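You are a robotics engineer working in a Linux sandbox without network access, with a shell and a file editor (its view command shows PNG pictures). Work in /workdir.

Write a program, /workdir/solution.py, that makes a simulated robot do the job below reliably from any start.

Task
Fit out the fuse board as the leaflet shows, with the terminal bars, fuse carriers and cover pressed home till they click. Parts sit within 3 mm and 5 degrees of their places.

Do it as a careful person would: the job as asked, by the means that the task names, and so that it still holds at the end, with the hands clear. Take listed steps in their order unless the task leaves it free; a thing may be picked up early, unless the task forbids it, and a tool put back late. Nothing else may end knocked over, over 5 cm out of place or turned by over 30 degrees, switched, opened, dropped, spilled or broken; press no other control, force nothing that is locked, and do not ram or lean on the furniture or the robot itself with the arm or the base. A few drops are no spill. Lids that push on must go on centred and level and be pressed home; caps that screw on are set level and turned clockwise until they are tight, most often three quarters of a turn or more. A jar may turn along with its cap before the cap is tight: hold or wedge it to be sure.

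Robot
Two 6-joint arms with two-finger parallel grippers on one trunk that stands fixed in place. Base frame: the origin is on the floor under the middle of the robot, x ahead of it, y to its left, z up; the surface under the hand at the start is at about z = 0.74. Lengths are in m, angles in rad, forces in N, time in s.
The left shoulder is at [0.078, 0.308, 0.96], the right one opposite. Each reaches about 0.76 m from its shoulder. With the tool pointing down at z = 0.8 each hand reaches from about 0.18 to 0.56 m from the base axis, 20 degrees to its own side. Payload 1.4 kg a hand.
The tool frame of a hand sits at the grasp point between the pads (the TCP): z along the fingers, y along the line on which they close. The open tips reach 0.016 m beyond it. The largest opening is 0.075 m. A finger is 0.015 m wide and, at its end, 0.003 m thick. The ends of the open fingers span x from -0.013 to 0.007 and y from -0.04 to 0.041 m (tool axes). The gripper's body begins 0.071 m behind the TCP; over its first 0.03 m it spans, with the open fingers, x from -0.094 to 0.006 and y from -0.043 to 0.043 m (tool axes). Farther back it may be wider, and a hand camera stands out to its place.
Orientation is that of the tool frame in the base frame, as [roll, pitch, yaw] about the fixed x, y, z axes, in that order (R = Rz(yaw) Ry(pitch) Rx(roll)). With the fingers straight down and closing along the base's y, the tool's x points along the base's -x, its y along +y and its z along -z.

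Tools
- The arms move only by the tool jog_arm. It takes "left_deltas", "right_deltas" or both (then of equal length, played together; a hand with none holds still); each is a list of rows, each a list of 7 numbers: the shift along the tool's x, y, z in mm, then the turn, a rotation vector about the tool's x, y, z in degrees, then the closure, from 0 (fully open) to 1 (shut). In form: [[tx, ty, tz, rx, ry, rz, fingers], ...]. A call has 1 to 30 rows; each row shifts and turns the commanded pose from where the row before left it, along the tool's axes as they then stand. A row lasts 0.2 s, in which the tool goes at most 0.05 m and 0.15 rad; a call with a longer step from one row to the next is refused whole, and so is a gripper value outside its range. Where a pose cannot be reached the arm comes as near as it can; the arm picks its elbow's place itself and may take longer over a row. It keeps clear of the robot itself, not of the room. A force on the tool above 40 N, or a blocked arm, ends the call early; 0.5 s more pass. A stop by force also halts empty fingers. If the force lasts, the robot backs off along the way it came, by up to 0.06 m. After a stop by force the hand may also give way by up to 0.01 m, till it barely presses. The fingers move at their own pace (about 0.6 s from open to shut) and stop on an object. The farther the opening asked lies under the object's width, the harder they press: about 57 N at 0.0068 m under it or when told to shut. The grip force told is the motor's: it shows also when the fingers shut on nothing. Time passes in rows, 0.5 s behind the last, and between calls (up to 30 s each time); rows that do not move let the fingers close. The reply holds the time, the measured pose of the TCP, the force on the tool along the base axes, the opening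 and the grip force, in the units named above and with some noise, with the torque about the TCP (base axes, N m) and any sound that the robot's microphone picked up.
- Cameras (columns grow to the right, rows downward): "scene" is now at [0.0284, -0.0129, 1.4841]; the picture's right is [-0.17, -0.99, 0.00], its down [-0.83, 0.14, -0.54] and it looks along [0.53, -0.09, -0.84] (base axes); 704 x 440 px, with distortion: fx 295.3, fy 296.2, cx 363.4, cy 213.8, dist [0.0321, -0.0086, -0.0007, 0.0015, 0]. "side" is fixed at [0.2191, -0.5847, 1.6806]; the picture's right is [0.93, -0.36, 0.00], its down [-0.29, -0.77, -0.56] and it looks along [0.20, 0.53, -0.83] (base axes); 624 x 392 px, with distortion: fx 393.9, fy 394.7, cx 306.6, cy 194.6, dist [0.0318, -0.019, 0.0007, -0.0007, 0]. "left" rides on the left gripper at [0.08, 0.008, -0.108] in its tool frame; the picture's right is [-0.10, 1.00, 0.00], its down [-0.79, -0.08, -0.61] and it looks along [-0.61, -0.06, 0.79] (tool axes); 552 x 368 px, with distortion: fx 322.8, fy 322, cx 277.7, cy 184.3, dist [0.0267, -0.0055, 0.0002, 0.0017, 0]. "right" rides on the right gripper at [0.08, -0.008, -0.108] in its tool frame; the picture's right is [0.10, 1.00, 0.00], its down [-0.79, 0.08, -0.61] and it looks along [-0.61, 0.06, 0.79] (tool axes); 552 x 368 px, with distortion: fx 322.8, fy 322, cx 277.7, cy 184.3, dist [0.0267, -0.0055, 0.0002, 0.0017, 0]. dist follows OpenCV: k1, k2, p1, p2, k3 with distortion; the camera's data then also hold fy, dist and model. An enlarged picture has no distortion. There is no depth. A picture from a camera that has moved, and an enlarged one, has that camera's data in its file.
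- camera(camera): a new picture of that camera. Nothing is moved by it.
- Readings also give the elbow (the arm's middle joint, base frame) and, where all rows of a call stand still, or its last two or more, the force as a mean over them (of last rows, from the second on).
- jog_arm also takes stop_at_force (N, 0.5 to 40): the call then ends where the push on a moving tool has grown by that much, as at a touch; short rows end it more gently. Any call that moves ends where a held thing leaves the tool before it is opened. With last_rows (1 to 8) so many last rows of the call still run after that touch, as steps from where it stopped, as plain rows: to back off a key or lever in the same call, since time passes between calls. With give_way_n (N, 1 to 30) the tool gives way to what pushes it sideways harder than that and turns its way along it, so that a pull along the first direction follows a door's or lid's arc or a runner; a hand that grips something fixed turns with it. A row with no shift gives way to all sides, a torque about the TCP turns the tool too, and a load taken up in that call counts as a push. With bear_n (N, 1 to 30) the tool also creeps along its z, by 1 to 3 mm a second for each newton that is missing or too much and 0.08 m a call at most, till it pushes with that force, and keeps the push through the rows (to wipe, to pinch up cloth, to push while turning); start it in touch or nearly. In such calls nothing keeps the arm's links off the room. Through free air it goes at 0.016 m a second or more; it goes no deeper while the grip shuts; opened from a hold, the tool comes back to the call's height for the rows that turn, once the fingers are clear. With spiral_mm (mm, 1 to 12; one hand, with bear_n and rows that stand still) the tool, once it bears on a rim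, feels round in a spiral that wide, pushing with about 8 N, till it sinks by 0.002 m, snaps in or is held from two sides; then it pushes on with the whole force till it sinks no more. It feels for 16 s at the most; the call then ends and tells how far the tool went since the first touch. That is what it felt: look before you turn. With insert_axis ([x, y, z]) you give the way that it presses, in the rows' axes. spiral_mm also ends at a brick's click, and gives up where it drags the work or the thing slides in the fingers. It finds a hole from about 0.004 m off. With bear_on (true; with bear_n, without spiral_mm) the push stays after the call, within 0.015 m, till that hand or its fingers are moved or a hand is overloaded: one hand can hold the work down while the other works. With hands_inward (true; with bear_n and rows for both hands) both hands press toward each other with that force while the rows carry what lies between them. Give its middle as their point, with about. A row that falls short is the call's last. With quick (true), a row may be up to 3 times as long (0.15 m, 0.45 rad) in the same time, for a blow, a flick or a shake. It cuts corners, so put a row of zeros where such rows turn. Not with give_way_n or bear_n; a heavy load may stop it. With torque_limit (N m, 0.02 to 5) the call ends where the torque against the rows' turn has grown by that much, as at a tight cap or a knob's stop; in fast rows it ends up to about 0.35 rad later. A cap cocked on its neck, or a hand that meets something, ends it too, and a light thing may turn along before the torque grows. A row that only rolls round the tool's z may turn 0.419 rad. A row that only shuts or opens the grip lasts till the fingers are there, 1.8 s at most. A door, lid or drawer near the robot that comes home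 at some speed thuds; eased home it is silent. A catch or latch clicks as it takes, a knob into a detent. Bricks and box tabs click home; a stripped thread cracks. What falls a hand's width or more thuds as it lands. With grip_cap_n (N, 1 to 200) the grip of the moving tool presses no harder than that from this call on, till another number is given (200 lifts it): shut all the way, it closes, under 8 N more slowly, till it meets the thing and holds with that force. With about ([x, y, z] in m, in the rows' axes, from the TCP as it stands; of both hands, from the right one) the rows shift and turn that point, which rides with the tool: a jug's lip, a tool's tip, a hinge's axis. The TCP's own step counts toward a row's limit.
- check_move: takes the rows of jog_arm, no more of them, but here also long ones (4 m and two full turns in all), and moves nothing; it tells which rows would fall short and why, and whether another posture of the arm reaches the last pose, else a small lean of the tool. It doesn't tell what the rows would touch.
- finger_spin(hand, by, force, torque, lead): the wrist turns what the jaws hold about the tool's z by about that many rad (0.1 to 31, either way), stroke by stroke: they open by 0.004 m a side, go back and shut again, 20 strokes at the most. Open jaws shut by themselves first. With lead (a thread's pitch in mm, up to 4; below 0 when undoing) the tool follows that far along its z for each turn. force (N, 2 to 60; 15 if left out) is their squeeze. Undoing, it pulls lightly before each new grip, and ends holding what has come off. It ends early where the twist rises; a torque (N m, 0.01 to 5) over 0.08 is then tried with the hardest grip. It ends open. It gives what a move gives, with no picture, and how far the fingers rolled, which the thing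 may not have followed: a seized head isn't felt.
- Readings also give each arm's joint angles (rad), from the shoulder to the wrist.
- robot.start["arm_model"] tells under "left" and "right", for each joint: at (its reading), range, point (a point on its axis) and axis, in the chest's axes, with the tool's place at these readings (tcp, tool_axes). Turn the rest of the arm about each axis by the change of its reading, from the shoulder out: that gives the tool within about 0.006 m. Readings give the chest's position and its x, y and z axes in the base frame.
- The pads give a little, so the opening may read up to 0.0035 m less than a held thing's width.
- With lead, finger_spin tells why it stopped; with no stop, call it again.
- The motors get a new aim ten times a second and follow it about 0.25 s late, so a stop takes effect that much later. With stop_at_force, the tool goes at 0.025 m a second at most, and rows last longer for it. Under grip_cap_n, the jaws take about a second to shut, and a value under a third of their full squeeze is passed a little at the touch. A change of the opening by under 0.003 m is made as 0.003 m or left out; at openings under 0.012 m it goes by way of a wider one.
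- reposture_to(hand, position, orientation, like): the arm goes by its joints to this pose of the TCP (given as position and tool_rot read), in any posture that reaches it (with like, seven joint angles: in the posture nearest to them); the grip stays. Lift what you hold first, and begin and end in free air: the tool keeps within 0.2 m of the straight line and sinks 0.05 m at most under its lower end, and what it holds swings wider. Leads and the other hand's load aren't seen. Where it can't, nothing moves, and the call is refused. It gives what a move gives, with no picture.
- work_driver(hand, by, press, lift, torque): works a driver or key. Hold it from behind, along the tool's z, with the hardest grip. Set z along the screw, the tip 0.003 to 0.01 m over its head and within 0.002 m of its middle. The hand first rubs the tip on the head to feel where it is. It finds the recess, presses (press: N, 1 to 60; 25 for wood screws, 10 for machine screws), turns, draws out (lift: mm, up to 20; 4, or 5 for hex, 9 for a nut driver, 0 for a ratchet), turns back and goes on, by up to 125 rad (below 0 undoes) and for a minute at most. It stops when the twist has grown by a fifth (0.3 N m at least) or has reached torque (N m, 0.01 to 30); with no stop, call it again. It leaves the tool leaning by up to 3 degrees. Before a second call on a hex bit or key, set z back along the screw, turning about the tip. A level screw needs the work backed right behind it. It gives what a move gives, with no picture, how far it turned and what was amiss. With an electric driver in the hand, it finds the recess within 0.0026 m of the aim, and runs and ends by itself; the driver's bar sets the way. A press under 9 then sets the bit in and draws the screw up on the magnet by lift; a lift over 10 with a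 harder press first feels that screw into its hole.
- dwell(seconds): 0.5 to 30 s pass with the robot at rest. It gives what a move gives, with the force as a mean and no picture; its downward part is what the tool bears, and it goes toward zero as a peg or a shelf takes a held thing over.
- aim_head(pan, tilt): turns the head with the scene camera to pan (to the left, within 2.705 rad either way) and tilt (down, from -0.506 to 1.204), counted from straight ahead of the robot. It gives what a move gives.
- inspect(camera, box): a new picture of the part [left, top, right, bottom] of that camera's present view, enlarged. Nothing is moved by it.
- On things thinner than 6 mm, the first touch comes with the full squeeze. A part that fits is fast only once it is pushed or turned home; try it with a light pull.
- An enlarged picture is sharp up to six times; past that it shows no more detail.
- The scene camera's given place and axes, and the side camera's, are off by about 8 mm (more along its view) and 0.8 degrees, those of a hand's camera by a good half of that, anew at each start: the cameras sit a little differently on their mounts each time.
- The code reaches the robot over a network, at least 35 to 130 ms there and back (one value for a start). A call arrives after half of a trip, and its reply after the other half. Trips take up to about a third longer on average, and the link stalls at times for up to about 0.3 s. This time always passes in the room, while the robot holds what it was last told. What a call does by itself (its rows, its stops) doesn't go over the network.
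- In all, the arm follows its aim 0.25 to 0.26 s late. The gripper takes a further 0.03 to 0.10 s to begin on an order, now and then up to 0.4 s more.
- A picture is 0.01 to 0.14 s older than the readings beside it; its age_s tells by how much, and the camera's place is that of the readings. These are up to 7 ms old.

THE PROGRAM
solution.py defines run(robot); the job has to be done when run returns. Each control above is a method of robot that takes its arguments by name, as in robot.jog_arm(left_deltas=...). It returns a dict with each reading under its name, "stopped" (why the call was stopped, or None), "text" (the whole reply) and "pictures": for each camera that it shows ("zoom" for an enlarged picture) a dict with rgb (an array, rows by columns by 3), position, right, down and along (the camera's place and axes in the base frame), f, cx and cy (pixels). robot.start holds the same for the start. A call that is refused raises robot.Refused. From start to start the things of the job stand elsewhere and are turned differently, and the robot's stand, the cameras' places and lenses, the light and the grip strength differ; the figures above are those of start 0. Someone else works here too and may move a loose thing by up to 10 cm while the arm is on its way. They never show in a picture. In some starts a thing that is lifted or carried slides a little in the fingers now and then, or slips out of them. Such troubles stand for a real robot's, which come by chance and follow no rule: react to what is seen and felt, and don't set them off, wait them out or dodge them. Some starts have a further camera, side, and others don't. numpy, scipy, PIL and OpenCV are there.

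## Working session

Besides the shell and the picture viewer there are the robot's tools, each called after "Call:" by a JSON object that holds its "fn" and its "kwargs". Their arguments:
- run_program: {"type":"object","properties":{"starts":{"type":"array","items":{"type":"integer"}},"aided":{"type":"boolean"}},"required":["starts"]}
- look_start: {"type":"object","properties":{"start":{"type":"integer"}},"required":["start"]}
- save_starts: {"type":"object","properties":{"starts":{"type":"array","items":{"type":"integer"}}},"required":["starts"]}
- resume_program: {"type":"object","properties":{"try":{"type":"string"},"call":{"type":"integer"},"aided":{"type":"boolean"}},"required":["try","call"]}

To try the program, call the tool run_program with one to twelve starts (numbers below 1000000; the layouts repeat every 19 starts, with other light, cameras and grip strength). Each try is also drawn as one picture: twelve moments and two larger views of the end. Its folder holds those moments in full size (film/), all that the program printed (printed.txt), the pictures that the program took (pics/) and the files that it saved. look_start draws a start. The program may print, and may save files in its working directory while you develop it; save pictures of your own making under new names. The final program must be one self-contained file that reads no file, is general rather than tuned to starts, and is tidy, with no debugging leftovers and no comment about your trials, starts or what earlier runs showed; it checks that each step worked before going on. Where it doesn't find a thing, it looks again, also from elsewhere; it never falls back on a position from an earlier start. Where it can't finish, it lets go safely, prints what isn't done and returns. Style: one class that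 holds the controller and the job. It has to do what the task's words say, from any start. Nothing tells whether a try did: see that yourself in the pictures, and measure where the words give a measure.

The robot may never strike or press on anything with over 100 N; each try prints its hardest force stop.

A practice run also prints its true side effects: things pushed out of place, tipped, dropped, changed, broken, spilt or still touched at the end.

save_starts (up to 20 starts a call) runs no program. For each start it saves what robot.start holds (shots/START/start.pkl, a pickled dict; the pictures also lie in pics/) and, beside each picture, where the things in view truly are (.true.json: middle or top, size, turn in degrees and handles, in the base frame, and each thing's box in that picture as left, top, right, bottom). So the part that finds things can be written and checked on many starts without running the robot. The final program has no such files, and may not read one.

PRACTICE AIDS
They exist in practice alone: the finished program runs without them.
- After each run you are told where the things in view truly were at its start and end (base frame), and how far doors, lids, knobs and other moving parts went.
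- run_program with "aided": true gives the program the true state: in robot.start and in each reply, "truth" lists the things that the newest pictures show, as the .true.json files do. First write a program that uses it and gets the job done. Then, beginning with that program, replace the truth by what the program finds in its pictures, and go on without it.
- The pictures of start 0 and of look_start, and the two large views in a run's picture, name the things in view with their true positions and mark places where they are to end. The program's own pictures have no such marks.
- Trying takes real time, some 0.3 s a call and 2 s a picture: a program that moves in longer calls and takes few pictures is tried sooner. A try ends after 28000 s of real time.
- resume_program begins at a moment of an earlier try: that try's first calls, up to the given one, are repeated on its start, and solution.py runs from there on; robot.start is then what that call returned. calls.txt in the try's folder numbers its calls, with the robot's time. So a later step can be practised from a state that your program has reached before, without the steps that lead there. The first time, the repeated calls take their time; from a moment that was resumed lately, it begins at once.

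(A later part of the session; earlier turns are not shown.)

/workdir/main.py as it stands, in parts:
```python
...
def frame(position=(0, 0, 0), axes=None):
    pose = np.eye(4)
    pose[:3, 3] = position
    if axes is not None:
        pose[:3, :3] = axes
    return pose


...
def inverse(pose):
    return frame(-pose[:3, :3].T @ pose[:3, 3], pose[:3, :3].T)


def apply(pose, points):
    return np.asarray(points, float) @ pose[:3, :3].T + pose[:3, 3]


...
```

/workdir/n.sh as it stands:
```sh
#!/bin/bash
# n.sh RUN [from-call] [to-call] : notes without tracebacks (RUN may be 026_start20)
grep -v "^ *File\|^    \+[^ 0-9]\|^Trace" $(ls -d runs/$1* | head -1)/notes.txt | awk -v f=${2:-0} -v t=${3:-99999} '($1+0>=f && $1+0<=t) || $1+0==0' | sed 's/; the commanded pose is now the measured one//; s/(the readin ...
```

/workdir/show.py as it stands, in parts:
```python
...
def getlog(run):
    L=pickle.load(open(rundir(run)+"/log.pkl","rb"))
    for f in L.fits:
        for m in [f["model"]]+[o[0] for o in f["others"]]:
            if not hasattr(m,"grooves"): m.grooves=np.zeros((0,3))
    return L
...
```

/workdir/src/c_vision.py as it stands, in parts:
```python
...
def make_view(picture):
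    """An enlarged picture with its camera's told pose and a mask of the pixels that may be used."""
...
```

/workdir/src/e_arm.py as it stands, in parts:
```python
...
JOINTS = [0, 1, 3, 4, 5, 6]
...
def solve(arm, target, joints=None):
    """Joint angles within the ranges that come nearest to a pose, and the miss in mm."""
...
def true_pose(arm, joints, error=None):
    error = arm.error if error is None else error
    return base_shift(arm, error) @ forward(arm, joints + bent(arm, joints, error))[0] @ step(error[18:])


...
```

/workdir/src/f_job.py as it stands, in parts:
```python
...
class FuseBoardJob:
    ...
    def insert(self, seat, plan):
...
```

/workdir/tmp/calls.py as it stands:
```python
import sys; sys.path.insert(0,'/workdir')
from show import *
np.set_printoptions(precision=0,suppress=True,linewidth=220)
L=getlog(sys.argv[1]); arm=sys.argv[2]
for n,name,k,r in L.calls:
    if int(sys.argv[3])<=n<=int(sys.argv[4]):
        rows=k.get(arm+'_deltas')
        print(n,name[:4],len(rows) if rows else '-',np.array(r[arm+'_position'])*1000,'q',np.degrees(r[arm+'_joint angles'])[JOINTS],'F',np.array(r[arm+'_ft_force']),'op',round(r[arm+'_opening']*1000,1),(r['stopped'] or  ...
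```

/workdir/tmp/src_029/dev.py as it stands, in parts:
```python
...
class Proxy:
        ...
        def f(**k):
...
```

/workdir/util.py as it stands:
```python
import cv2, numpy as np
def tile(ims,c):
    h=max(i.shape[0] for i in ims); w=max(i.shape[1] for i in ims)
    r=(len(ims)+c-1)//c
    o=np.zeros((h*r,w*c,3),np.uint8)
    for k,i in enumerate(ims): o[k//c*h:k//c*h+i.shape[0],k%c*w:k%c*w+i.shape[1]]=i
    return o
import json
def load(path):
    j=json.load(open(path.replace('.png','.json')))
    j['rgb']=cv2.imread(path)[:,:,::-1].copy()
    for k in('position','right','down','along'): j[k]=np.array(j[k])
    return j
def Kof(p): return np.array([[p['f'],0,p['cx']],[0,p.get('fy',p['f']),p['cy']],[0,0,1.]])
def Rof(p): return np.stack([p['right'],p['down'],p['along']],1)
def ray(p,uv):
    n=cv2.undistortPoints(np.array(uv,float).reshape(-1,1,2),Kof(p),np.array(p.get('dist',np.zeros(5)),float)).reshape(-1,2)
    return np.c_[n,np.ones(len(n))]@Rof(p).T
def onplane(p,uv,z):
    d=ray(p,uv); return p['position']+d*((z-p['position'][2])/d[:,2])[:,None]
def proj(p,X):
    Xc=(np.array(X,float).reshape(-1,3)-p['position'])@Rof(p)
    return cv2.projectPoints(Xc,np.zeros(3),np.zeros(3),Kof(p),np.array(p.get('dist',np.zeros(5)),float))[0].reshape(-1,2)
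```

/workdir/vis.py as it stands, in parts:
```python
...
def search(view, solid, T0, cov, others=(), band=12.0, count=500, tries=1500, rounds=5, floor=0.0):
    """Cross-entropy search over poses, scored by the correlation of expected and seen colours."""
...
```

View /workdir/runs/029_start73/film.png

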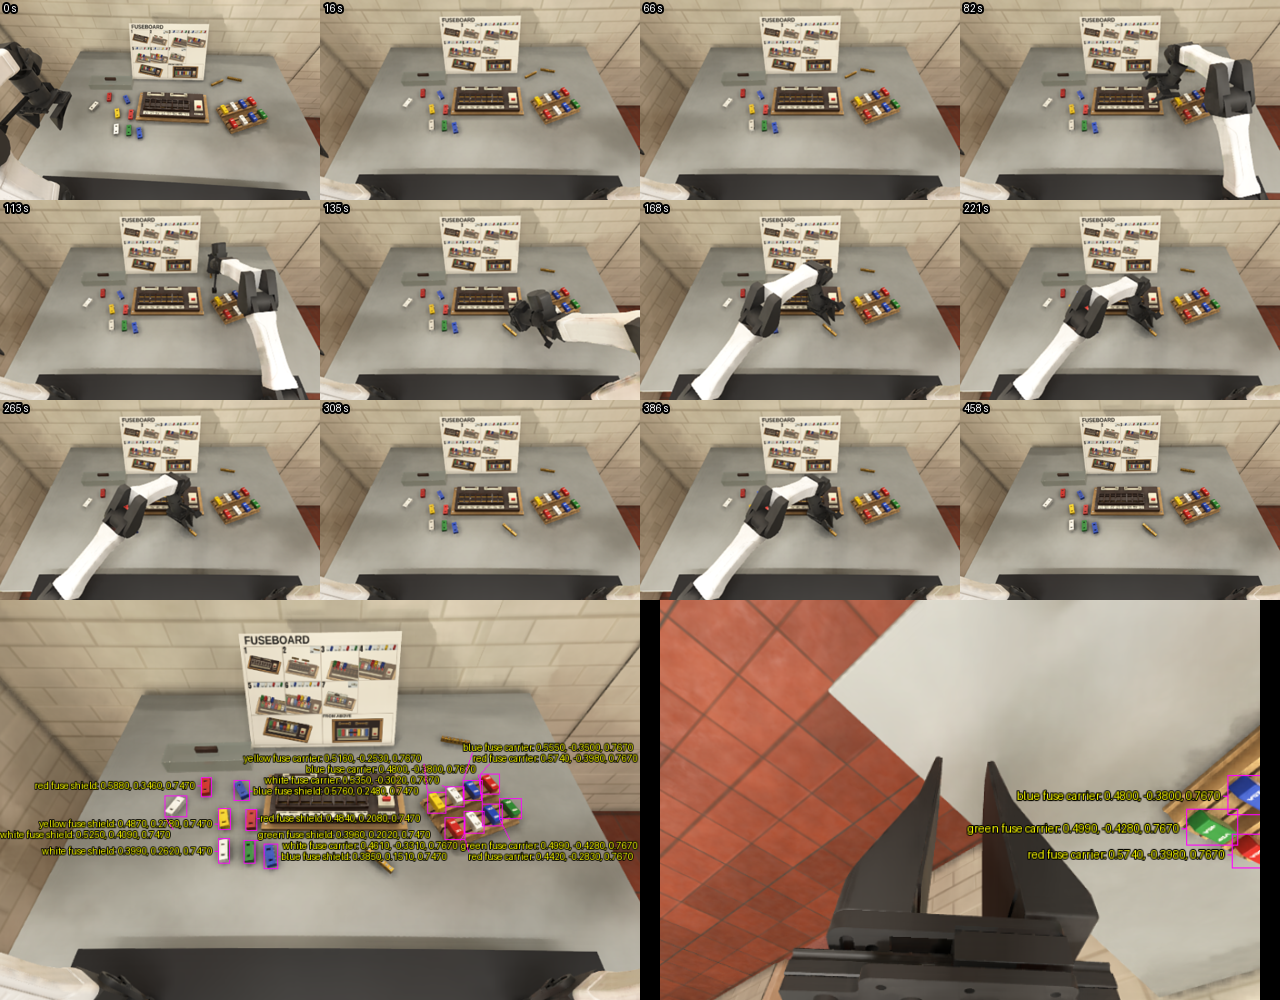

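```bash
cd /workdir; ./n.sh 029_start73 0 140 | tail -90
```

```text
   7     5 eye [0.5 2.7 3.6 0.0 -0.0 -0.0] 0.03
  15    13 eye [-5.5 1.8 11.9 0.1 -0.0 -0.1] 0.23
  19    16 leaflet 0.68 [736.5 23.3 740.2] -89.43
  22    16 survey 19 of 19
  24    49 board 0.89 0.73 [4.9 -2.3 -5.2 -2.9 0.2 2.6] [0.2 0.4 0.3 0.1 0.1 0.0]
  26    52 board 0.81 0.61 [-0.7 0.6 3.2 -0.1 0.1 -0.1] [0.1 0.4 0.2 0.1 0.1 0.1]
  28    58 board 0.91 0.74 [3.2 0.1 0.7 -0.5 -0.4 0.1] [0.4 0.4 0.4 0.2 0.2 0.1]
  33    73 board 0.90 0.79 [5.5 -7.7 -10.4 -1.8 -2.3 -0.5] [0.2 0.3 0.4 0.1 0.1 0.0]
  35    77 board 0.82 0.60 [-0.2 -0.4 0.3 0.2 -0.2 -0.3] [0.2 0.4 0.4 0.2 0.1 0.1]
  37    82 board 0.87 0.80 [0.9 0.1 0.9 -0.3 -0.1 -0.3] [0.4 0.4 0.4 0.2 0.2 0.1]
  38    84 checkpoint
  38    84 == relay [712.9 -263.8] right 48 0 50 64.00 117.51 [360.0 -120.0] -45.00
  42   103 loose 0.83 0.74 [-2.2 -1.3 -2.3 0.1 0.2 -0.2]
  43   106   settle [0.3 1.9 2.3]
  44   106 loose 0.82 0.87 [0.2 1.0 1.5 0.1 0.1 0.3]
  45   109   settle [0.6 0.5 2.5]
  46   110 gripped [0.6 0.5 2.5] 8.90
  48   113 held 0.76 0.85 [0.0 -2.8 -0.9 1.2 -0.0 0.6]
  52   124   settle [-1.9 -0.2 -0.4]
  54   128 bear 2 (0, 0) [0.5 -0.3 3.0] [1.5 1.4 2.9] [-0.0 -0.7 -0.2] False
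  55   129 eased [1.8 1.1 3.0]
  57   133 == terminal bar 1 left -25 0 0 24.00 31.00
  63   152 loose 0.66 1.00 [2.7 5.2 0.7 0.1 -0.0 -1.1]
  64   154   settle [-2.3 -1.4 1.8]
  65   156   settle [-1.0 -0.7 2.2]
  66   156 loose 0.58 0.91 [-0.3 0.9 0.2 -0.0 -0.0 -0.3]
  67   159   settle [-0.3 -0.8 7.1]
  68   161   settle [-0.0 -1.2 7.5]
  69   163   settle [0.3 -1.6 6.6]
  70   165   settle [0.2 -1.4 6.5]
  70   165 MISHAP the fingers do not get down beside the brass bar
  77   176 survey 19 of 19
  78   199 checkpoint
  78   199 == terminal bar 1 left -25 0 0 24.00 21.00
  82   210 loose 0.67 1.00 [-2.6 3.5 1.2 0.1 0.1 0.3]
  83   213   settle [0.5 1.1 1.2]
  84   213 loose 0.61 0.88 [0.4 2.0 -0.1 -0.0 0.0 -0.6]
  85   216   settle [2.0 0.3 6.8]
  86   218   settle [2.3 0.1 6.6]
  87   220   settle [2.5 -0.6 6.2]
  88   221   settle [2.5 -0.4 6.1]
  88   221 MISHAP the fingers do not get down beside the brass bar
  95   233 survey 19 of 19
  96   251 checkpoint
  96   251 == terminal bar 1 left -25 0 0 24.00 21.00
 100   262 loose 0.66 1.00 [-2.3 4.5 0.7 0.1 0.1 0.1]
 101   265   settle [1.0 1.5 0.7]
 102   265 loose 0.60 0.90 [0.3 1.1 0.4 -0.0 0.0 -0.2]
 103   268   settle [2.8 0.2 7.1]
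 104   270   settle [1.8 -0.5 6.6]
 105   271   settle [2.4 -0.7 6.2]
 106   273   settle [2.8 -1.1 6.6]
 106   273 MISHAP the fingers do not get down beside the brass bar
 113   285 survey 19 of 19
 114   308 checkpoint
 114   308 == terminal bar 1 left -25 0 0 24.00 21.00
 118   319 loose 0.67 1.00 [-2.5 5.0 1.0 0.1 0.1 -0.0]
 119   321   settle [1.0 1.3 1.4]
 120   321 loose 0.62 0.91 [1.0 0.9 -0.0 -0.0 0.0 0.3]
 121   325   settle [2.4 -0.6 7.0]
 122   326   settle [2.2 -0.7 7.0]
 123   328   settle [2.4 -1.1 6.4]
 124   330   settle [2.3 -1.1 6.0]
 124   330 MISHAP the fingers do not get down beside the brass bar
 131   342 survey 19 of 19
 132   365 checkpoint
 132   365 == terminal bar 1 left -25 0 0 24.00 21.00
 136   376 loose 0.68 0.96 [-2.4 4.2 0.6 0.1 0.1 -0.1]
 137   379   settle [2.1 1.2 0.8]
 138   381   settle [-0.0 1.1 -1.4]
 139   381 loose 0.57 0.91 [0.5 1.4 0.6 -0.0 0.0 -0.1]
 140   384   settle [1.3 0.3 6.5]
```

```bash
cd /workdir; python3 tmp/calls.py 029_start73 left 62 72; sed -n 66,72p runs/029_start73/calls.txt | cut -c1-150
cat > solution.py <<'EOF'
import numpy as np
def run(robot):
    print({k: v for k, v in robot.start.items() if k not in ('pictures','arm_model','text')})
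    robot.inspect(camera='scene', box=[300,150,500,275])
    try:
        robot.inspect(camera='side', box=[150,50,450,240])
    except Exception as e: print(e)
    robot.camera(camera='left')
    for pos, rot in (([0.33,-0.36,0.83],[np.pi, -1.0, -np.pi/2+0.2]), ([0.36,-0.36,0.82],[np.pi, -1.0, np.pi/2])):
        pass
    from scipy.spatial.transform import Rotation as R
    def pointing(yaw, lean): return (R.from_euler('z',yaw,degrees=True)*R.from_euler('y',180-lean,degrees=True)).as_euler('xyz').tolist()
    for pos,yaw,lean in (([0.30,-0.33,0.84],60,60),([0.30,-0.25,0.83],50,70),([0.22,-0.2,0.83],30,70)):
        try:
            r=robot.reposture_to(hand='right',position=pos,orientation=pointing(yaw,lean)); print(r['text'][:200])
            robot.camera(camera='right')
        except Exception as e: print(e)
EOF
```

```text
62 jog_ 5 [ 372. -114.  807.] q [40. 64. 55. 59. 62. 87.] F [-0. -0.  1.] op 24.0  [-5.  0.  9. -0.  0. -0.]
64 jog_ 7 [ 375. -113.  790.] q [40. 68. 52. 60. 62. 86.] F [-0. -0.  1.] op 24.0  [-6. -1.  6. -0. -0.  0.]
65 jog_ 6 [ 376. -113.  790.] q [40. 68. 51. 60. 62. 85.] F [-4.  3.  1.] op 24.0  [-0. -0.  0.  0.  0. -0.]
67 jog_ 11 [ 377. -112.  778.] q [39. 69. 52. 58. 62. 85.] F [-10.   6.   2.] op 24.0  [-2.  0.  3. -0. -0.  0.]
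68 jog_ 6 [ 378. -112.  778.] q [39. 69. 51. 58. 62. 85.] F [-1. -0.  2.] op 24.0  [-0.  0.  1. -0.  0.  0.]
69 jog_ 6 [ 378. -113.  777.] q [39. 69. 51. 58. 62. 85.] F [-8.  5.  4.] op 24.0  [-2.  0.  2. -0.  0.  0.]
70 jog_ 6 [ 378. -112.  777.] q [39. 69. 52. 58. 62. 85.] F [-6.  5.  4.] op 24.0  [-0.  1. -0. -0.  0.  0.]
71 jog_ 7 [ 375. -110.  798.] q [39. 67. 52. 61. 62. 85.] F [ 5. -2. -1.] op 24.0  [ 2. -0. -5.  0.  0.  0.]
72 jog_ 2 [ 373. -109.  853.] q [39. 63. 47. 70. 62. 85.] F [ 1. -2. -1.] op 24.0  [ 13.  -1. -24.  -0.   0.  -0.]
66 155.8 s inspect
67 159.2 s jog_arm
68 161.0 s jog_arm
69 162.8 s jog_arm
70 164.6 s jog_arm
71 166.6 s jog_arm
72 167.6 s jog_arm
```

Call:
{"fn": "resume_program", "kwargs": {"try": "029_start73", "call": 70}}

```text
start 73: the program ran to its end; ended at 168 s after 8 calls; force stops 0; side effects: none; picture: runs/030_start73/film.png
truly, at the start (base frame, m): green fuse shield middle [0.396, 0.202, 0.747], turned -81.0 degrees; red fuse shield middle [0.588, 0.346, 0.747], turned -80.0 degrees; white fuse shield middle [0.399, 0.262, 0.747], turned -79.0 degrees; blue fuse shield middle [0.385, 0.151, 0.747], turned -74.0 degrees; red fuse shield middle [0.484, 0.208, 0.747], turned -85.0 degrees; yellow fuse shield middle [0.487, 0.278, 0.747], turned -73.0 degrees; white fuse shield middle [0.525, 0.409, 0.747], turned -112.0 degrees; blue fuse shield middle [0.576, 0.248, 0.747], turned -59.0 degrees; green fuse carrier middle [0.499, -0.428, 0.767], turned -68.0 degrees; red fuse carrier middle [0.442, -0.283, 0.767], turned -68.0 degrees; white fuse carrier middle [0.535, -0.302, 0.767], turned -68.0 degrees; blue fuse carrier middle [0.48, -0.38, 0.767], turned -68.0 degrees; red fuse carrier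 middle [0.574, -0.398, 0.767], turned -68.0 degrees; yellow fuse carrier middle [0.516, -0.253, 0.767], turned -68.0 degrees; white fuse carrier middle [0.461, -0.331, 0.767], turned -68.0 degrees; blue fuse carrier middle [0.555, -0.35, 0.767], turned -68.0 degrees
truly, at the end (base frame, m): green fuse shield middle [0.396, 0.202, 0.747], turned -81.0 degrees; red fuse shield middle [0.588, 0.346, 0.747], turned -80.0 degrees; white fuse shield middle [0.399, 0.262, 0.747], turned -79.0 degrees; blue fuse shield middle [0.385, 0.151, 0.747], turned -74.0 degrees; red fuse shield middle [0.484, 0.208, 0.747], turned -85.0 degrees; yellow fuse shield middle [0.487, 0.278, 0.747], turned -73.0 degrees; white fuse shield middle [0.525, 0.409, 0.747], turned -112.0 degrees; blue fuse shield middle [0.576, 0.248, 0.747], turned -59.0 degrees; green fuse carrier middle [0.499, -0.428, 0.767], turned -68.0 degrees; red fuse carrier middle [0.442, -0.283, 0.767], turned -68.0 degrees; white fuse carrier middle [0.535, -0.302, 0.767], turned -68.0 degrees; blue fuse carrier middle [0.48, -0.38, 0.767], turned -68.0 degrees; red fuse carrier middle [0.574, -0.398, 0.767], turned -68.0 degrees; yellow fuse carrier middle [0.516, -0.253, 0.767], turned -68.0 degrees; white fuse carrier middle [0.461, -0.331, 0.767], turned -68.0 degrees; blue fuse carrier middle [0.555, -0.35, 0.767], turned -68.0 degrees
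{'stopped': None, 'clock': 164.6, 'left_position': [0.3777, -0.1124, 0.7771], 'left_tool_rot': [-3.074, -0.482, -2.37], 'left_ft_force': [-6.9, 5.1, 4.4], 'left_wrist_torque': [0.23, -0.37, 0.22], 'left_opening': 0.024, 'left_grip_force': 0.0, 'left_joint angles': [0.689, 1.21, 0.0, 0.904, 1.009, 1.086, 1.482], 'left_elbow': [0.266, 0.1303, 1.0531], 'right_position': [0.1843, -0.5251, 0.952], 'right_tool_rot': [-3.133, -0.035, 2.342], 'right_ft_force': [-0.7, 2.4, -0.7], 'right_wrist_torque': [0.01, 0.01, -0.01], 'right_opening': 0.0199, 'right_grip_force': 0.1, 'right_joint angles': [-1.019, 0.141, 0.0, 1.791, 1.241, 1.587, -0.22], 'right_elbow': [0.0901, -0.3491, 1.2212], "left joints allow a turn about the tool's z of": [0.698, -0.524], 'chest position': [-0.0001, -0.0, 0.9599], 'chest axes': [[1.0, 0.0, 0.0001], [0.0, 1.0, 0.0], [-0.0001, 0.0, 1.0]], 'head pan, tilt': [0.0, 0.951]}
clock: 166.4
left_position: [0.3781, -0.1127, 0.7774]
left_tool_rot: [-3.072, -0.482, -2.37]
left_ft_force: [-1.1, 0.9, 2.6]
left_wrist_torque: [0.27, -0.21, 0.06]
left_opening: 0.024
left_grip_force:
clock: 167.7
left_position: [0.3782, -0.1128, 0.7774]
left_tool_rot: [-3.07, -0.482, -2.37]
left_ft_force: [0.6, -0.8, 3.5]
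left_wrist_torque: [0.3, -0.21, 0.06]
left_opening: 0.024
left_grip_force: 0
it found no way there; nothing moved
```

```bash
cd /workdir; ls runs/030_start73/pics | tail -14; python3 - <<'EOF'
import cv2,glob
from util import tile
fs=sorted(glob.glob('runs/030_start73/pics/*.png'),key=lambda f:int(f.split('/')[-1].split('_')[0]))[-5:]
print(fs)
ims=[cv2.imread(f) for f in fs]
ims=[cv2.resize(i,(640,420)) for i in ims]
cv2.imwrite('tmp/a.png',tile([(255*(i/255.)**.6).astype('uint8') for i in ims],2))
EOF
```

```text
088_zoom.json
088_zoom.png
089_zoom.json
089_zoom.png
090_left.json
090_left.png
092_right.json
092_right.png
095_right.json
095_right.png
['runs/030_start73/pics/088_zoom.png', 'runs/030_start73/pics/089_zoom.png', 'runs/030_start73/pics/090_left.png', 'runs/030_start73/pics/092_right.png', 'runs/030_start73/pics/095_right.png']
```

View /workdir/tmp/a.png

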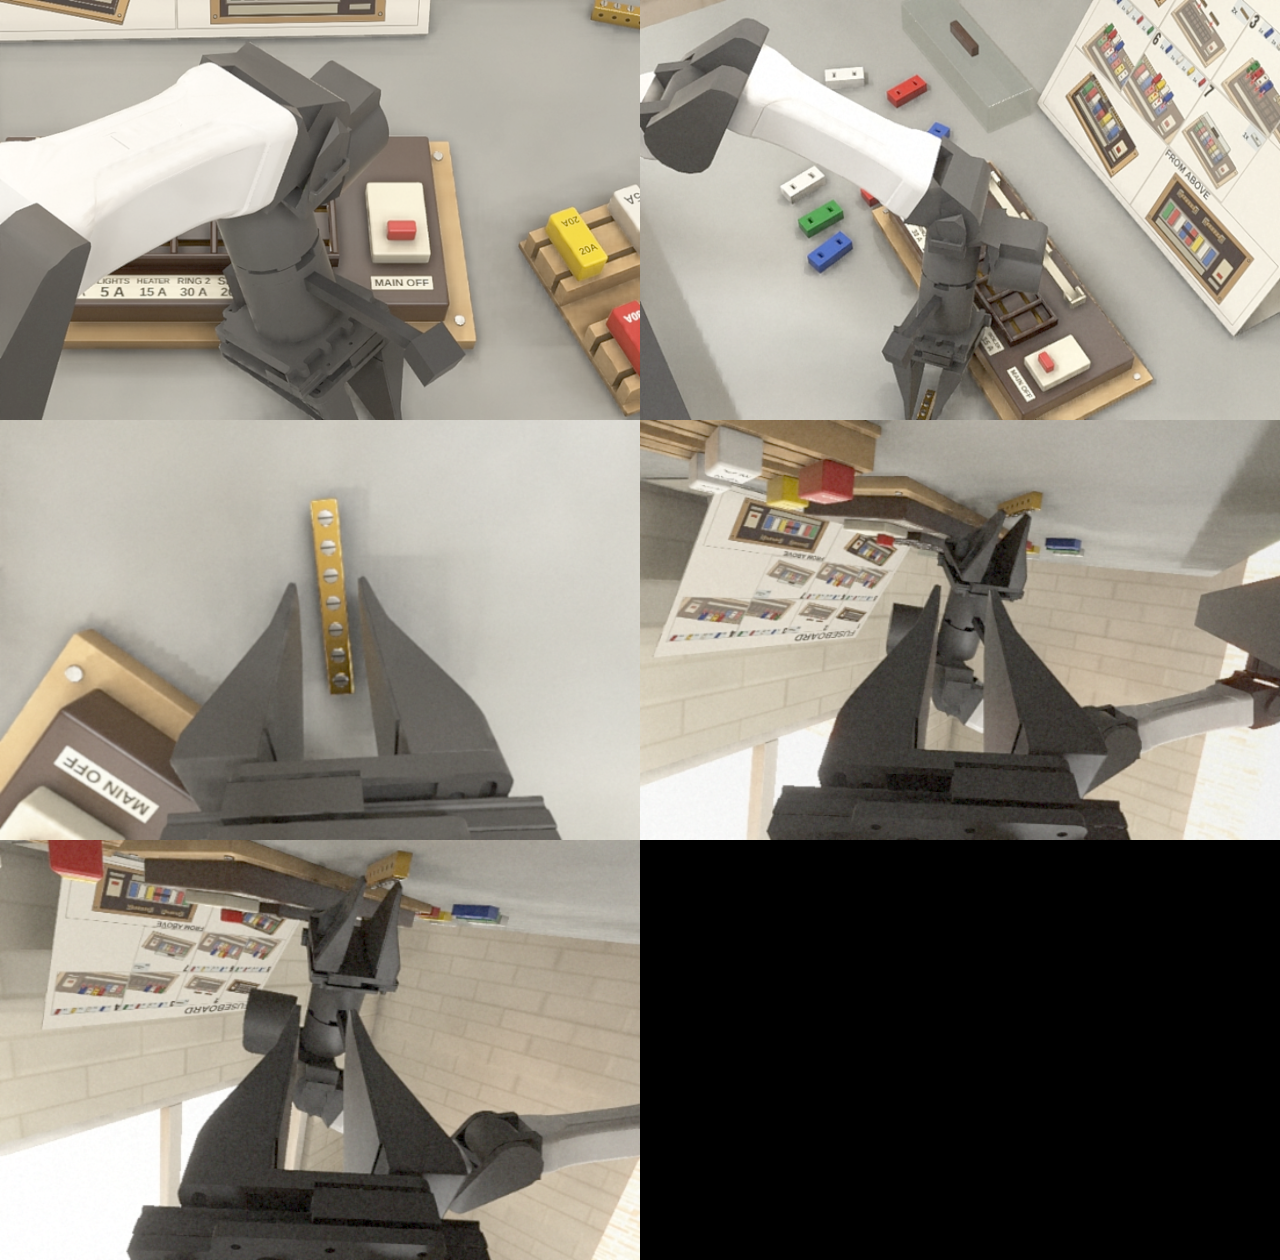

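```bash
cd /workdir; python3 - <<'EOF'
import cv2,glob
from util import tile
ims=[]
for f,b in (('092_right',(200,30,400,190)),('095_right',(200,0,400,160))):
    i=cv2.imread(f'runs/030_start73/pics/{f}.png')[b[1]:b[3],b[0]:b[2]]
    i=cv2.resize(i,None,fx=3.5,fy=3.5,interpolation=cv2.INTER_CUBIC)[::-1,::-1]
    ims.append((255*(i/255.)**.5).astype('uint8'))
cv2.imwrite('tmp/a.png',tile(ims,2))
EOF
python3 - <<'EOF'
import sys; sys.path.insert(0,'/workdir')
from show import *
np.set_printoptions(precision=1,suppress=True)
L=getlog('029_start73'); st=pickle.loads(L.states[78]); 
arm=st['arms'][0]; r=[c for c in L.calls if c[0]==88][0][3]
j=np.array(r['left_joint angles'])[JOINTS]; P=true_pose(arm,j); print(P)
B=st['board']; print(B)
for p in [(-94,43,-71),(-94,-43,-71),(-94,43,-101),(-94,-43,-101),(-94,60,-71),(-94,-60,-71),(-80,12,-60),(-80,-12,-60),(6,12,15.5),(-6,12,15.5)]:
    print(p, apply(inverse(B)@P,p))
EOF
```

```text
[[  -0.7   -0.7   -0.3  371.1]
 [  -0.6    0.7   -0.3 -115.5]
 [   0.4   -0.    -0.9  769. ]
 [   0.     0.     0.     1. ]]
[[ -0.    1.    0.  532.8]
 [ -1.   -0.    0.   -9.7]
 [  0.    0.    1.  740. ]
 [  0.    0.    0.    1. ]]
(-94, 43, -71) [  -4.7 -109.1   53.2]
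(-94, -43, -71) [ 56.7 -49.   54.5]
(-94, 43, -101) [ -13.8 -100.4   80.4]
(-94, -43, -101) [ 47.6 -40.2  81.7]
(-94, 60, -71) [ -16.9 -121.    52.9]
(-94, -60, -71) [ 68.9 -37.1  54.8]
(-80, 12, -60) [ 29.6 -99.8  49.6]
(-80, -12, -60) [ 46.8 -83.   50. ]
(6, 12, 15.5) [ 106.7 -177.9   17.3]
(-6, 12, 15.5) [  99.2 -170.1   12.2]
```

View /workdir/tmp/a.png

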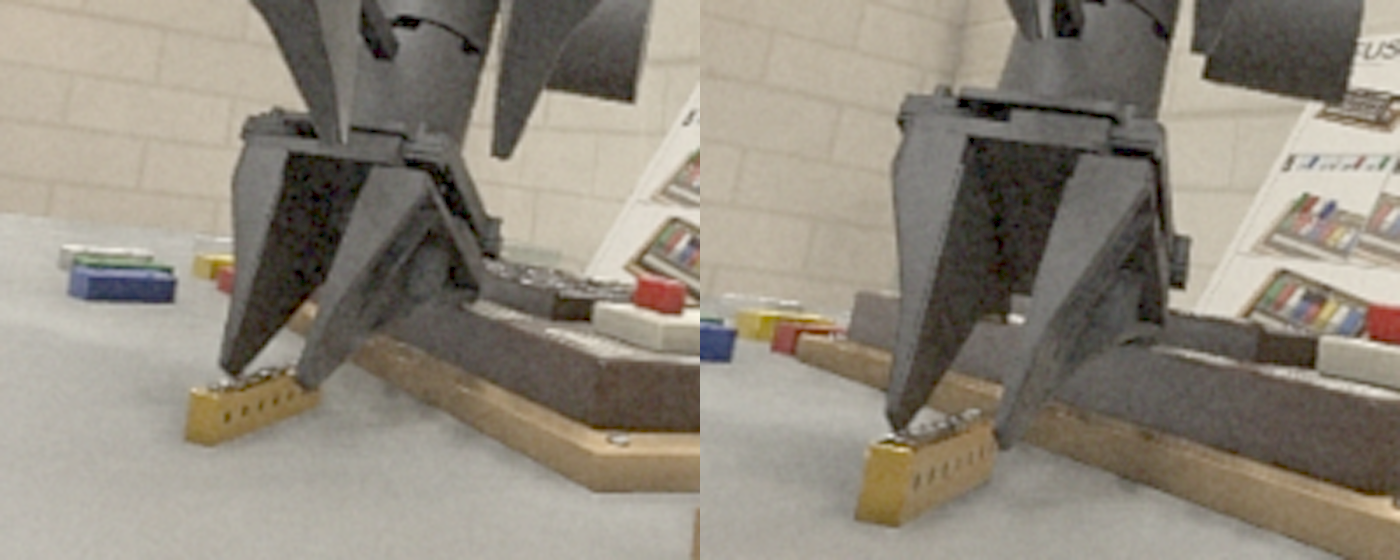

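```bash
cd /workdir; cat util.py | head -30; python3 - <<'EOF'
import sys; sys.path.insert(0,'/workdir')
from show import *
import json
np.set_printoptions(precision=1,suppress=True)
L=getlog('029_start73'); st=pickle.loads(L.states[78]); 
arm,right=st['arms']; 
P=true_pose(arm,np.array([0.689, 1.21, 0.0, 0.904, 1.009, 1.086, 1.482])[JOINTS]); B=st['board']
ims=[];rs=[]
for f,b,pix in (('092_right',(200,30,400,190),[(305,388),(228,375),(430,170),(478,292),(245,140),(495,250)]),('095_right',(200,0,400,160),[(300,447),(195,428),(455,155),(462,325),(215,130),(485,285)])):
    p=load(f'runs/030_start73/pics/{f}.png'); j=json.load(open(f'runs/030_start73/pics/{f}.json'))
    v=make_view(p)
    # told camera -> read tool -> joints -> true
    import numpy as np
    eye0=np.linalg.inv(frame((80,-8,-108),Rotation.from_matrix(np.array([[0.10,1,0],[-0.79,0.08,-0.61],[-0.61,0.06,0.79]]).T).as_matrix()))
    read=v.told@eye0; q=solve(right,read)[0]; cam=true_pose(right,q)@inverse(right.eye)
    pix=np.array(pix,float); pix=np.c_[b[2]-pix[:,0]/3.5,b[3]-pix[:,1]/3.5]-.5
    und=cv2.undistortPoints(pix[:,None],np.array([[j['f'] if 'f' in j else j['fx'],0,j['cx']],[0,j['fy'],j['cy']],[0,0,1]]),np.array(j['dist']))[:,0]
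    c=inverse(P)@cam; rs.append((c[:3,3],np.c_[und,np.ones(len(und))]@c[:3,:3].T))
for k in range(6):
    A=np.zeros((3,3)); bb=np.zeros(3)
    for o,d in rs:
        d=d[k]/np.linalg.norm(d[k]); M=np.eye(3)-np.outer(d,d); A+=M; bb+=M@o
    x=np.linalg.solve(A,bb); print(k,x,apply(inverse(B)@P,x))
EOF
```

```text
import cv2, numpy as np
def tile(ims,c):
    h=max(i.shape[0] for i in ims); w=max(i.shape[1] for i in ims)
    r=(len(ims)+c-1)//c
    o=np.zeros((h*r,w*c,3),np.uint8)
    for k,i in enumerate(ims): o[k//c*h:k//c*h+i.shape[0],k%c*w:k%c*w+i.shape[1]]=i
    return o
import json
def load(path):
    j=json.load(open(path.replace('.png','.json')))
    j['rgb']=cv2.imread(path)[:,:,::-1].copy()
    for k in('position','right','down','along'): j[k]=np.array(j[k])
    return j
def Kof(p): return np.array([[p['f'],0,p['cx']],[0,p.get('fy',p['f']),p['cy']],[0,0,1.]])
def Rof(p): return np.stack([p['right'],p['down'],p['along']],1)
def ray(p,uv):
    n=cv2.undistortPoints(np.array(uv,float).reshape(-1,1,2),Kof(p),np.array(p.get('dist',np.zeros(5)),float)).reshape(-1,2)
    return np.c_[n,np.ones(len(n))]@Rof(p).T
def onplane(p,uv,z):
    d=ray(p,uv); return p['position']+d*((z-p['position'][2])/d[:,2])[:,None]
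def proj(p,X):
    Xc=(np.array(X,float).reshape(-1,3)-p['position'])@Rof(p)
    return cv2.projectPoints(Xc,np.zeros(3),np.zeros(3),Kof(p),np.array(p.get('dist',np.zeros(5)),float))[0].reshape(-1,2)
0 [ -1.8 -11.7  17.6] [ 119.  -157.7   12.4]
1 [ 7.  11.5 20.1] [ 108.5 -180.4   13.5]
2 [ 13.3 -37.9 -56.3] [ 125.  -127.5   86.1]
3 [-80.5 -35.8 -50.5] [ 66.6 -69.1  41.2]
4 [ 17.6  29.  -55. ] [  79.9 -177.2   85.8]
5 [-76.3 -40.9 -65.2] [ 68.4 -64.   56.3]
```

```bash
cd /workdir; grep -h " seated " runs/029*/notes.txt | cut -c12- | head -60; ./n.sh 029_start69 | awk '/carrier of way 5/{f=1} f' | head -60
```

```text
seated 0.88 0.97 [-0.3 -0.2 -0.1 0.3 -0.6 -0.1]
seated 0.89 0.83 [0.3 0.3 2.9 2.8 -1.0 -0.5]
seated 0.92 1.00 [0.3 -0.1 0.4 0.2 -0.0 -0.1]
seated 0.91 1.00 [0.2 -0.2 0.3 0.2 0.1 -0.1]
seated 0.87 0.79 [-0.2 -0.2 -0.1 0.2 -0.0 -0.2]
seated 0.91 0.93 [-0.2 -0.1 0.8 1.4 -0.1 0.3]
seated 0.89 1.00 [-0.2 -0.5 0.1 0.2 -0.5 -0.5]
seated 0.87 0.74 [-0.3 -0.2 -0.1 0.2 -0.3 -0.5]
seated 0.87 1.00 [0.1 -0.1 0.7 -0.2 -0.3 -0.1]
seated 0.90 0.97 [0.3 -0.1 0.6 -0.1 0.0 -0.1]
seated 0.93 1.00 [0.5 -0.2 0.1 0.2 -0.1 -0.1]
seated 0.89 0.88 [0.4 -0.2 -0.1 0.2 0.1 -0.1]
seated 0.90 0.85 [0.4 -0.2 0.0 0.2 0.1 -0.1]
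seated 0.89 0.93 [0.2 -0.1 0.2 0.1 0.1 -0.2]
seated 0.86 1.00 [-0.3 -0.2 -0.2 0.3 -0.3 -0.3]
seated 0.81 0.93 [-0.0 -0.2 0.1 0.8 -0.0 -0.1]
seated 0.87 1.00 [0.2 -0.1 0.8 -0.3 0.0 -0.1]
seated 0.91 1.00 [0.2 -0.1 0.7 -0.2 0.0 -0.1]
seated 0.94 1.00 [0.4 -0.1 -0.0 0.1 -0.1 -0.1]
seated 0.91 1.00 [0.2 -0.2 0.0 0.2 0.1 -0.1]
seated 0.91 0.88 [0.0 0.1 0.2 0.1 -0.1 -0.2]
seated 0.91 0.87 [0.3 -0.2 0.2 0.8 0.1 0.0]
seated 0.89 0.97 [0.1 -0.5 0.1 0.3 -0.1 -0.1]
seated 0.85 0.94 [-0.1 0.4 0.6 1.9 0.1 0.1]
seated 0.89 0.00 [-0.4 -0.3 -0.5 -4.5 -0.7 -0.1]
seated 0.93 1.00 [-0.1 -0.3 0.8 0.1 -0.3 0.0]
seated 0.93 1.00 [0.1 -0.9 0.9 0.1 -0.1 0.1]
seated 0.93 0.97 [-0.1 -0.7 0.6 0.3 -0.4 -0.5]
seated 0.92 0.96 [-0.4 -0.1 -0.1 0.5 -0.3 -0.3]
seated 0.87 1.00 [0.2 -0.1 0.7 1.5 0.0 0.2]
seated 0.87 0.96 [-0.3 -0.2 0.1 0.4 -0.1 -0.3]
seated 0.77 0.92 [-0.2 -0.1 0.1 1.0 -0.3 -0.5]
seated 0.87 0.98 [0.1 -0.0 0.5 0.1 -0.1 -0.1]
seated 0.91 1.00 [0.2 -0.1 0.7 1.1 0.3 -0.0]
seated 0.93 1.00 [0.4 -0.2 0.4 0.3 0.4 -0.0]
seated 0.92 1.00 [0.1 -0.8 0.6 0.2 -0.1 0.2]
seated 0.90 0.86 [0.3 -1.0 0.3 0.2 -0.4 -0.2]
seated 0.89 1.00 [0.2 -0.1 0.7 1.8 0.1 0.1]
seated 0.86 0.98 [0.0 -1.0 0.3 0.3 -0.1 -0.2]
seated 0.78 0.97 [-0.1 -0.0 0.4 1.4 -0.0 -0.1]
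 884  1824 == red carrier of way 5 right 30 0 0 34.00 31.78
 890  1839 loose 0.71 0.97 [-2.6 -5.5 -4.0 0.2 0.0 1.5]
 891  1842   settle [0.0 -0.8 1.0]
 892  1842 loose 0.65 0.98 [-1.5 -1.2 -0.5 0.2 -0.1 -0.1]
 893  1846   settle [0.5 0.3 0.4]
 894  1847 gripped [0.5 0.3 0.4] 19.10
 896  1850 held 0.56 0.71 [-0.4 -3.8 -2.3 0.9 -0.3 -0.1]
 896  1850 held 0.82 0.89 [-0.3 -5.8 1.2 -9.7 -0.4 -0.4]
 899  1859   settle [-0.3 -1.0 -0.0]
 900  1859 held 0.80 0.83 [-0.0 -0.2 0.0 -0.2 0.0 -0.0]
 900  1859 board 0.85 0.59 [-0.2 0.2 -0.1 -0.0 -0.1 0.0] [0.1 0.1 0.2 0.1 0.1 0.1]
 901  1862   settle [0.3 -0.2 3.3]
 902  1864   settle [-0.1 -0.1 0.8]
 903  1864 held 0.78 0.81 [-0.0 0.2 -0.1 -0.0 0.0 -0.0]
 903  1864 board 0.85 0.58 [-0.8 -0.3 -0.4 -0.0 -0.2 0.1] [0.1 0.1 0.2 0.1 0.1 0.0]
 903  1864 off [0.3 0.6 23.5 0.2 0.1 -0.0]
 905  1870 bear 4 (0, 0) [-2.1 -2.4 5.8] [-0.6 -0.5 5.3] [-0.0 0.1 -0.1] False
 906  1872 bear 11 (0, 0) [-2.4 -2.9 13.7] [-1.9 -0.7 3.2] [-0.1 0.3 -0.3] False
 907  1874 eased [-0.1 -0.3 5.9]
 910  1880 checkpoint
 910  1880 == yellow carrier of way 6 right 25 0 0 34.00 19.28
 913  1885 loose 0.79 0.66 [-3.5 -0.7 -1.5 0.1 0.0 -0.3]
 914  1888   settle [-2.0 0.9 0.4]
 915  1889   settle [-1.6 -0.1 0.1]
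 916  1889 loose 0.77 0.69 [0.2 -0.6 0.0 0.0 0.0 0.4]
 917  1893   settle [0.3 0.3 0.4]
 918  1894 gripped [0.3 0.3 0.4] 19.00
 920  1897 held 0.56 0.92 [-0.4 1.7 -1.3 1.7 -0.2 -0.3]
 923  1904   settle [-0.6 -0.4 0.1]
 924  1904 held 0.77 0.75 [-0.2 -0.6 0.1 0.4 -0.1 -0.1]
 924  1904 held 0.85 0.90 [0.3 -5.2 4.2 -7.4 -0.2 0.5]
 924  1904 board 0.87 0.50 [0.2 0.1 0.3 -0.0 -0.1 0.1] [0.1 0.1 0.2 0.1 0.1 0.0]
 925  1907   settle [-1.2 -1.2 -3.9]
 926  1909   settle [-0.7 -0.6 -0.5]
 927  1909 held 0.72 0.92 [0.1 -0.2 0.4 0.0 0.0 0.0]
 927  1909 board 0.81 0.49 [0.3 0.2 -0.4 -0.1 -0.1 0.1] [0.1 0.1 0.2 0.1 0.1 0.0]
 927  1909 off [0.5 -1.4 22.1 -0.3 0.1 0.1]
 928  1912   settle [-0.8 -0.9 -1.0]
 929  1914   settle [-0.7 -0.2 -1.4]
 931  1919 bear 4 (0, 0) [-1.7 -1.7 8.0] [3.8 2.9 17.6] [-0.7 -1.4 0.3] False
 932  1922   settle [0.3 -1.0 -0.7]
 933  1922 held 0.65 0.63 [-0.0 0.1 -0.0 0.1 0.0 -0.0]
 933  1922 held 0.68 0.81 [0.0 2.5 -1.2 1.3 0.1 -0.1]
 933  1922 board 0.82 0.53 [1.7 1.9 -0.2 -0.1 -0.0 -0.1] [0.1 0.1 0.2 0.1 0.1 0.0]
 934  1925   settle [-0.7 1.0 2.3]
 935  1927   settle [-0.3 0.8 1.4]
 936  1927 held 0.73 0.82 [-0.2 -0.9 0.5 -0.3 0.0 -0.1]
 936  1927 board 0.82 0.51 [0.1 0.4 -0.7 -0.1 -0.1 -0.1] [0.1 0.2 0.2 0.1 0.1 0.0]
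 936  1927 off [-1.4 -1.6 24.5 -0.1 0.0 0.1]
 937  1930   settle [-1.1 0.5 -0.1]
 938  1932   settle [-0.2 0.9 -0.1]
 940  1937 bear 4 (0, 0) [-5.2 -3.6 5.8] [-2.2 1.5 5.0] [-0.2 0.2 -0.3] False
 941  1939 bear 11 (0, 0) [-2.6 -1.4 11.8] [-2.4 0.2 1.8] [-0.2 0.6 -0.3] False
 942  1941 bear 17 (0, 0) [1.6 1.1 18.6] [-3.5 0.2 -3.4] [-0.1 0.8 -0.3] False
 943  1943 eased [-1.3 0.9 0.4]
 948  1951 checkpoint
 948  1951 == white carrier of way 7 right 25 0 0 34.00 19.28
 952  1956 loose 0.79 0.88 [-1.4 0.9 -0.3 0.0 0.1 0.7]
 953  1959   settle [-0.8 0.5 -0.1]
 954  1959 loose 0.79 0.86 [-0.1 -0.4 0.3 0.0 0.1 0.0]
```

```bash
cd /workdir; python3 - <<'EOF'
import glob,re
out={}
for f in sorted(glob.glob('runs/029*/notes.txt'))+glob.glob('runs/025*/notes.txt'):
    kind=None
    for l in open(f):
        if ' == ' in l: kind=('push ' if 'push' in l else '')+('relay' if 'relay' in l else 'bar' if 'bar' in l else 'shield' if 'shield' in l else 'carrier' if 'carrier' in l else 'cover')
        m=re.search(r'bear (\d+) \(0, 0\) \[(.*?)\] \[(.*?)\] .* (\w+)$',l)
        if m: out.setdefault((kind,int(m[1])),[]).append((float(m[3].split()[2]),float(m[2].split()[2]),m[4]))
for k,v in sorted(out.items()): print(k,' '.join(f'{a:.0f}/{b:.0f}'+'*'*(c=='True') for a,b,c in sorted(v)))
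EOF
```

```text
('bar', 2) 1/1 3/3 4/2 6/3 7/3 8/4
('bar', 4) -2/4 -1/3 0/3 0/1 1/3 1/3 1/4 1/4 1/3 2/4 2/4 3/5 4/6 5/3 5/4 5/4 5/4 5/4 6/5 6/5 6/6 6/3 6/6 6/6 6/5 6/4 6/5 6/6 7/4 7/6 7/6* 7/6 7/5 7/5 7/6 7/7 8/5 8/6 8/5 8/5 8/6 8/6 8/6 8/6 8/6 8/6 8/5 8/6 8/7 9/6 9/6 9/5 9/7 11/6 11/6 12/6* 12/5 13/7* 14/9*
('carrier', 2) 2/6 3/2 5/5 6/4 18/9 19/6
('carrier', 4) 3/6 4/6 4/4 4/4 5/5 5/6 5/6 5/6 5/6 6/4 6/4 6/6 6/3 6/6 6/5 6/6 6/6 7/4 7/6 8/6 8/7 8/6 8/6 9/6 14/7 14/6 14/9 14/8 14/7 14/8 14/7 14/8 14/7 15/8 15/6 15/6 15/6 15/10 15/6 15/6 15/7 15/7 15/7 16/6 16/7 16/7 16/7 16/6 16/7 16/7 16/6 16/7 17/7 17/6 18/8
('carrier', 11) -3/10 -3/11 -2/10 -2/11 -2/12 -1/11 -1/12 -1/13 -1/9 -1/11 -1/10 -1/11 -0/12 -0/12 -0/12 -0/12 -0/11 -0/12 0/11 -0/12 1/12 2/12 3/13 3/14
('carrier', 17) -10/14 -8/16 -7/16 -7/16 -5/17 -3/19 -3/17*
('push bar', 4) 0/5 1/4 1/4 1/4* 2/5 2/3 2/5 2/5 2/6 2/6
('push bar', 11) -4/10* -3/10* -3/11* -2/11 -2/11* -0/12* -0/12* 0/13* 0/11
('push bar', 17) -6/17* -2/18*
('push carrier', 4) -2/4 -2/3 -2/3 -2/5 -1/3 -1/3 -1/3 -0/3 1/4 2/4 2/4 2/6 2/7 2/3 2/6 2/5 2/3 2/4 3/4 3/4 3/5 3/3 3/5 3/5 3/6 4/7 4/5 4/5 6/6 6/6 7/6 7/5 7/6 8/5
('push carrier', 11) -4/10 -4/11 -3/12 -3/11 -3/10* -2/11 -2/11 -1/10 -1/10 -1/12 -0/10 -0/12 0/11 0/10 1/11 1/12 1/12 1/12 1/10 1/10 1/11 1/11 1/11 1/12 1/12 2/12 2/12 2/12
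('push carrier', 17) -7/16* -6/16* -5/16 -4/17 -4/18 -4/17 -4/17* -4/16* -4/18* -3/17* -3/18 -3/18 -3/18 -3/16 -3/16 -3/15 -2/15 -2/18 -2/17 -2/18 -1/17 -1/20 -1/18 -0/19 0/18 0/18 1/18
('push carrier', 23) -10/21* -8/23 -8/22* -7/22 -7/24 -6/22 -6/23* -6/22 -6/24 -5/24 -5/22 -5/22* -5/22 -5/22 -3/24 -2/25 -2/24 -2/23
('push carrier', 29) -14/28 -13/28 -13/27* -13/28 -11/28 -11/30 -10/27 -10/27 -10/28 -1/1 -0/1 2/1 3/1
('relay', 2) -2/1 -1/2 -0/1 0/1 1/1 3/3 4/3 8/6
('shield', 4) -2/3 -2/5 -2/3 -2/3 -2/4 -2/4 -2/4 -1/5 -1/5 -1/4 -1/4 -1/4 -1/3 -1/5 -1/3 -1/3 -1/3 -1/4 -0/5 -0/2 -0/3 -0/6 0/2 0/3 0/4 0/4 0/5 0/5 0/3 0/4 1/3 1/4 1/4 1/4 2/5 2/4 2/6 2/4 3/4 3/6 5/5 7/6 7/6 7/6
```

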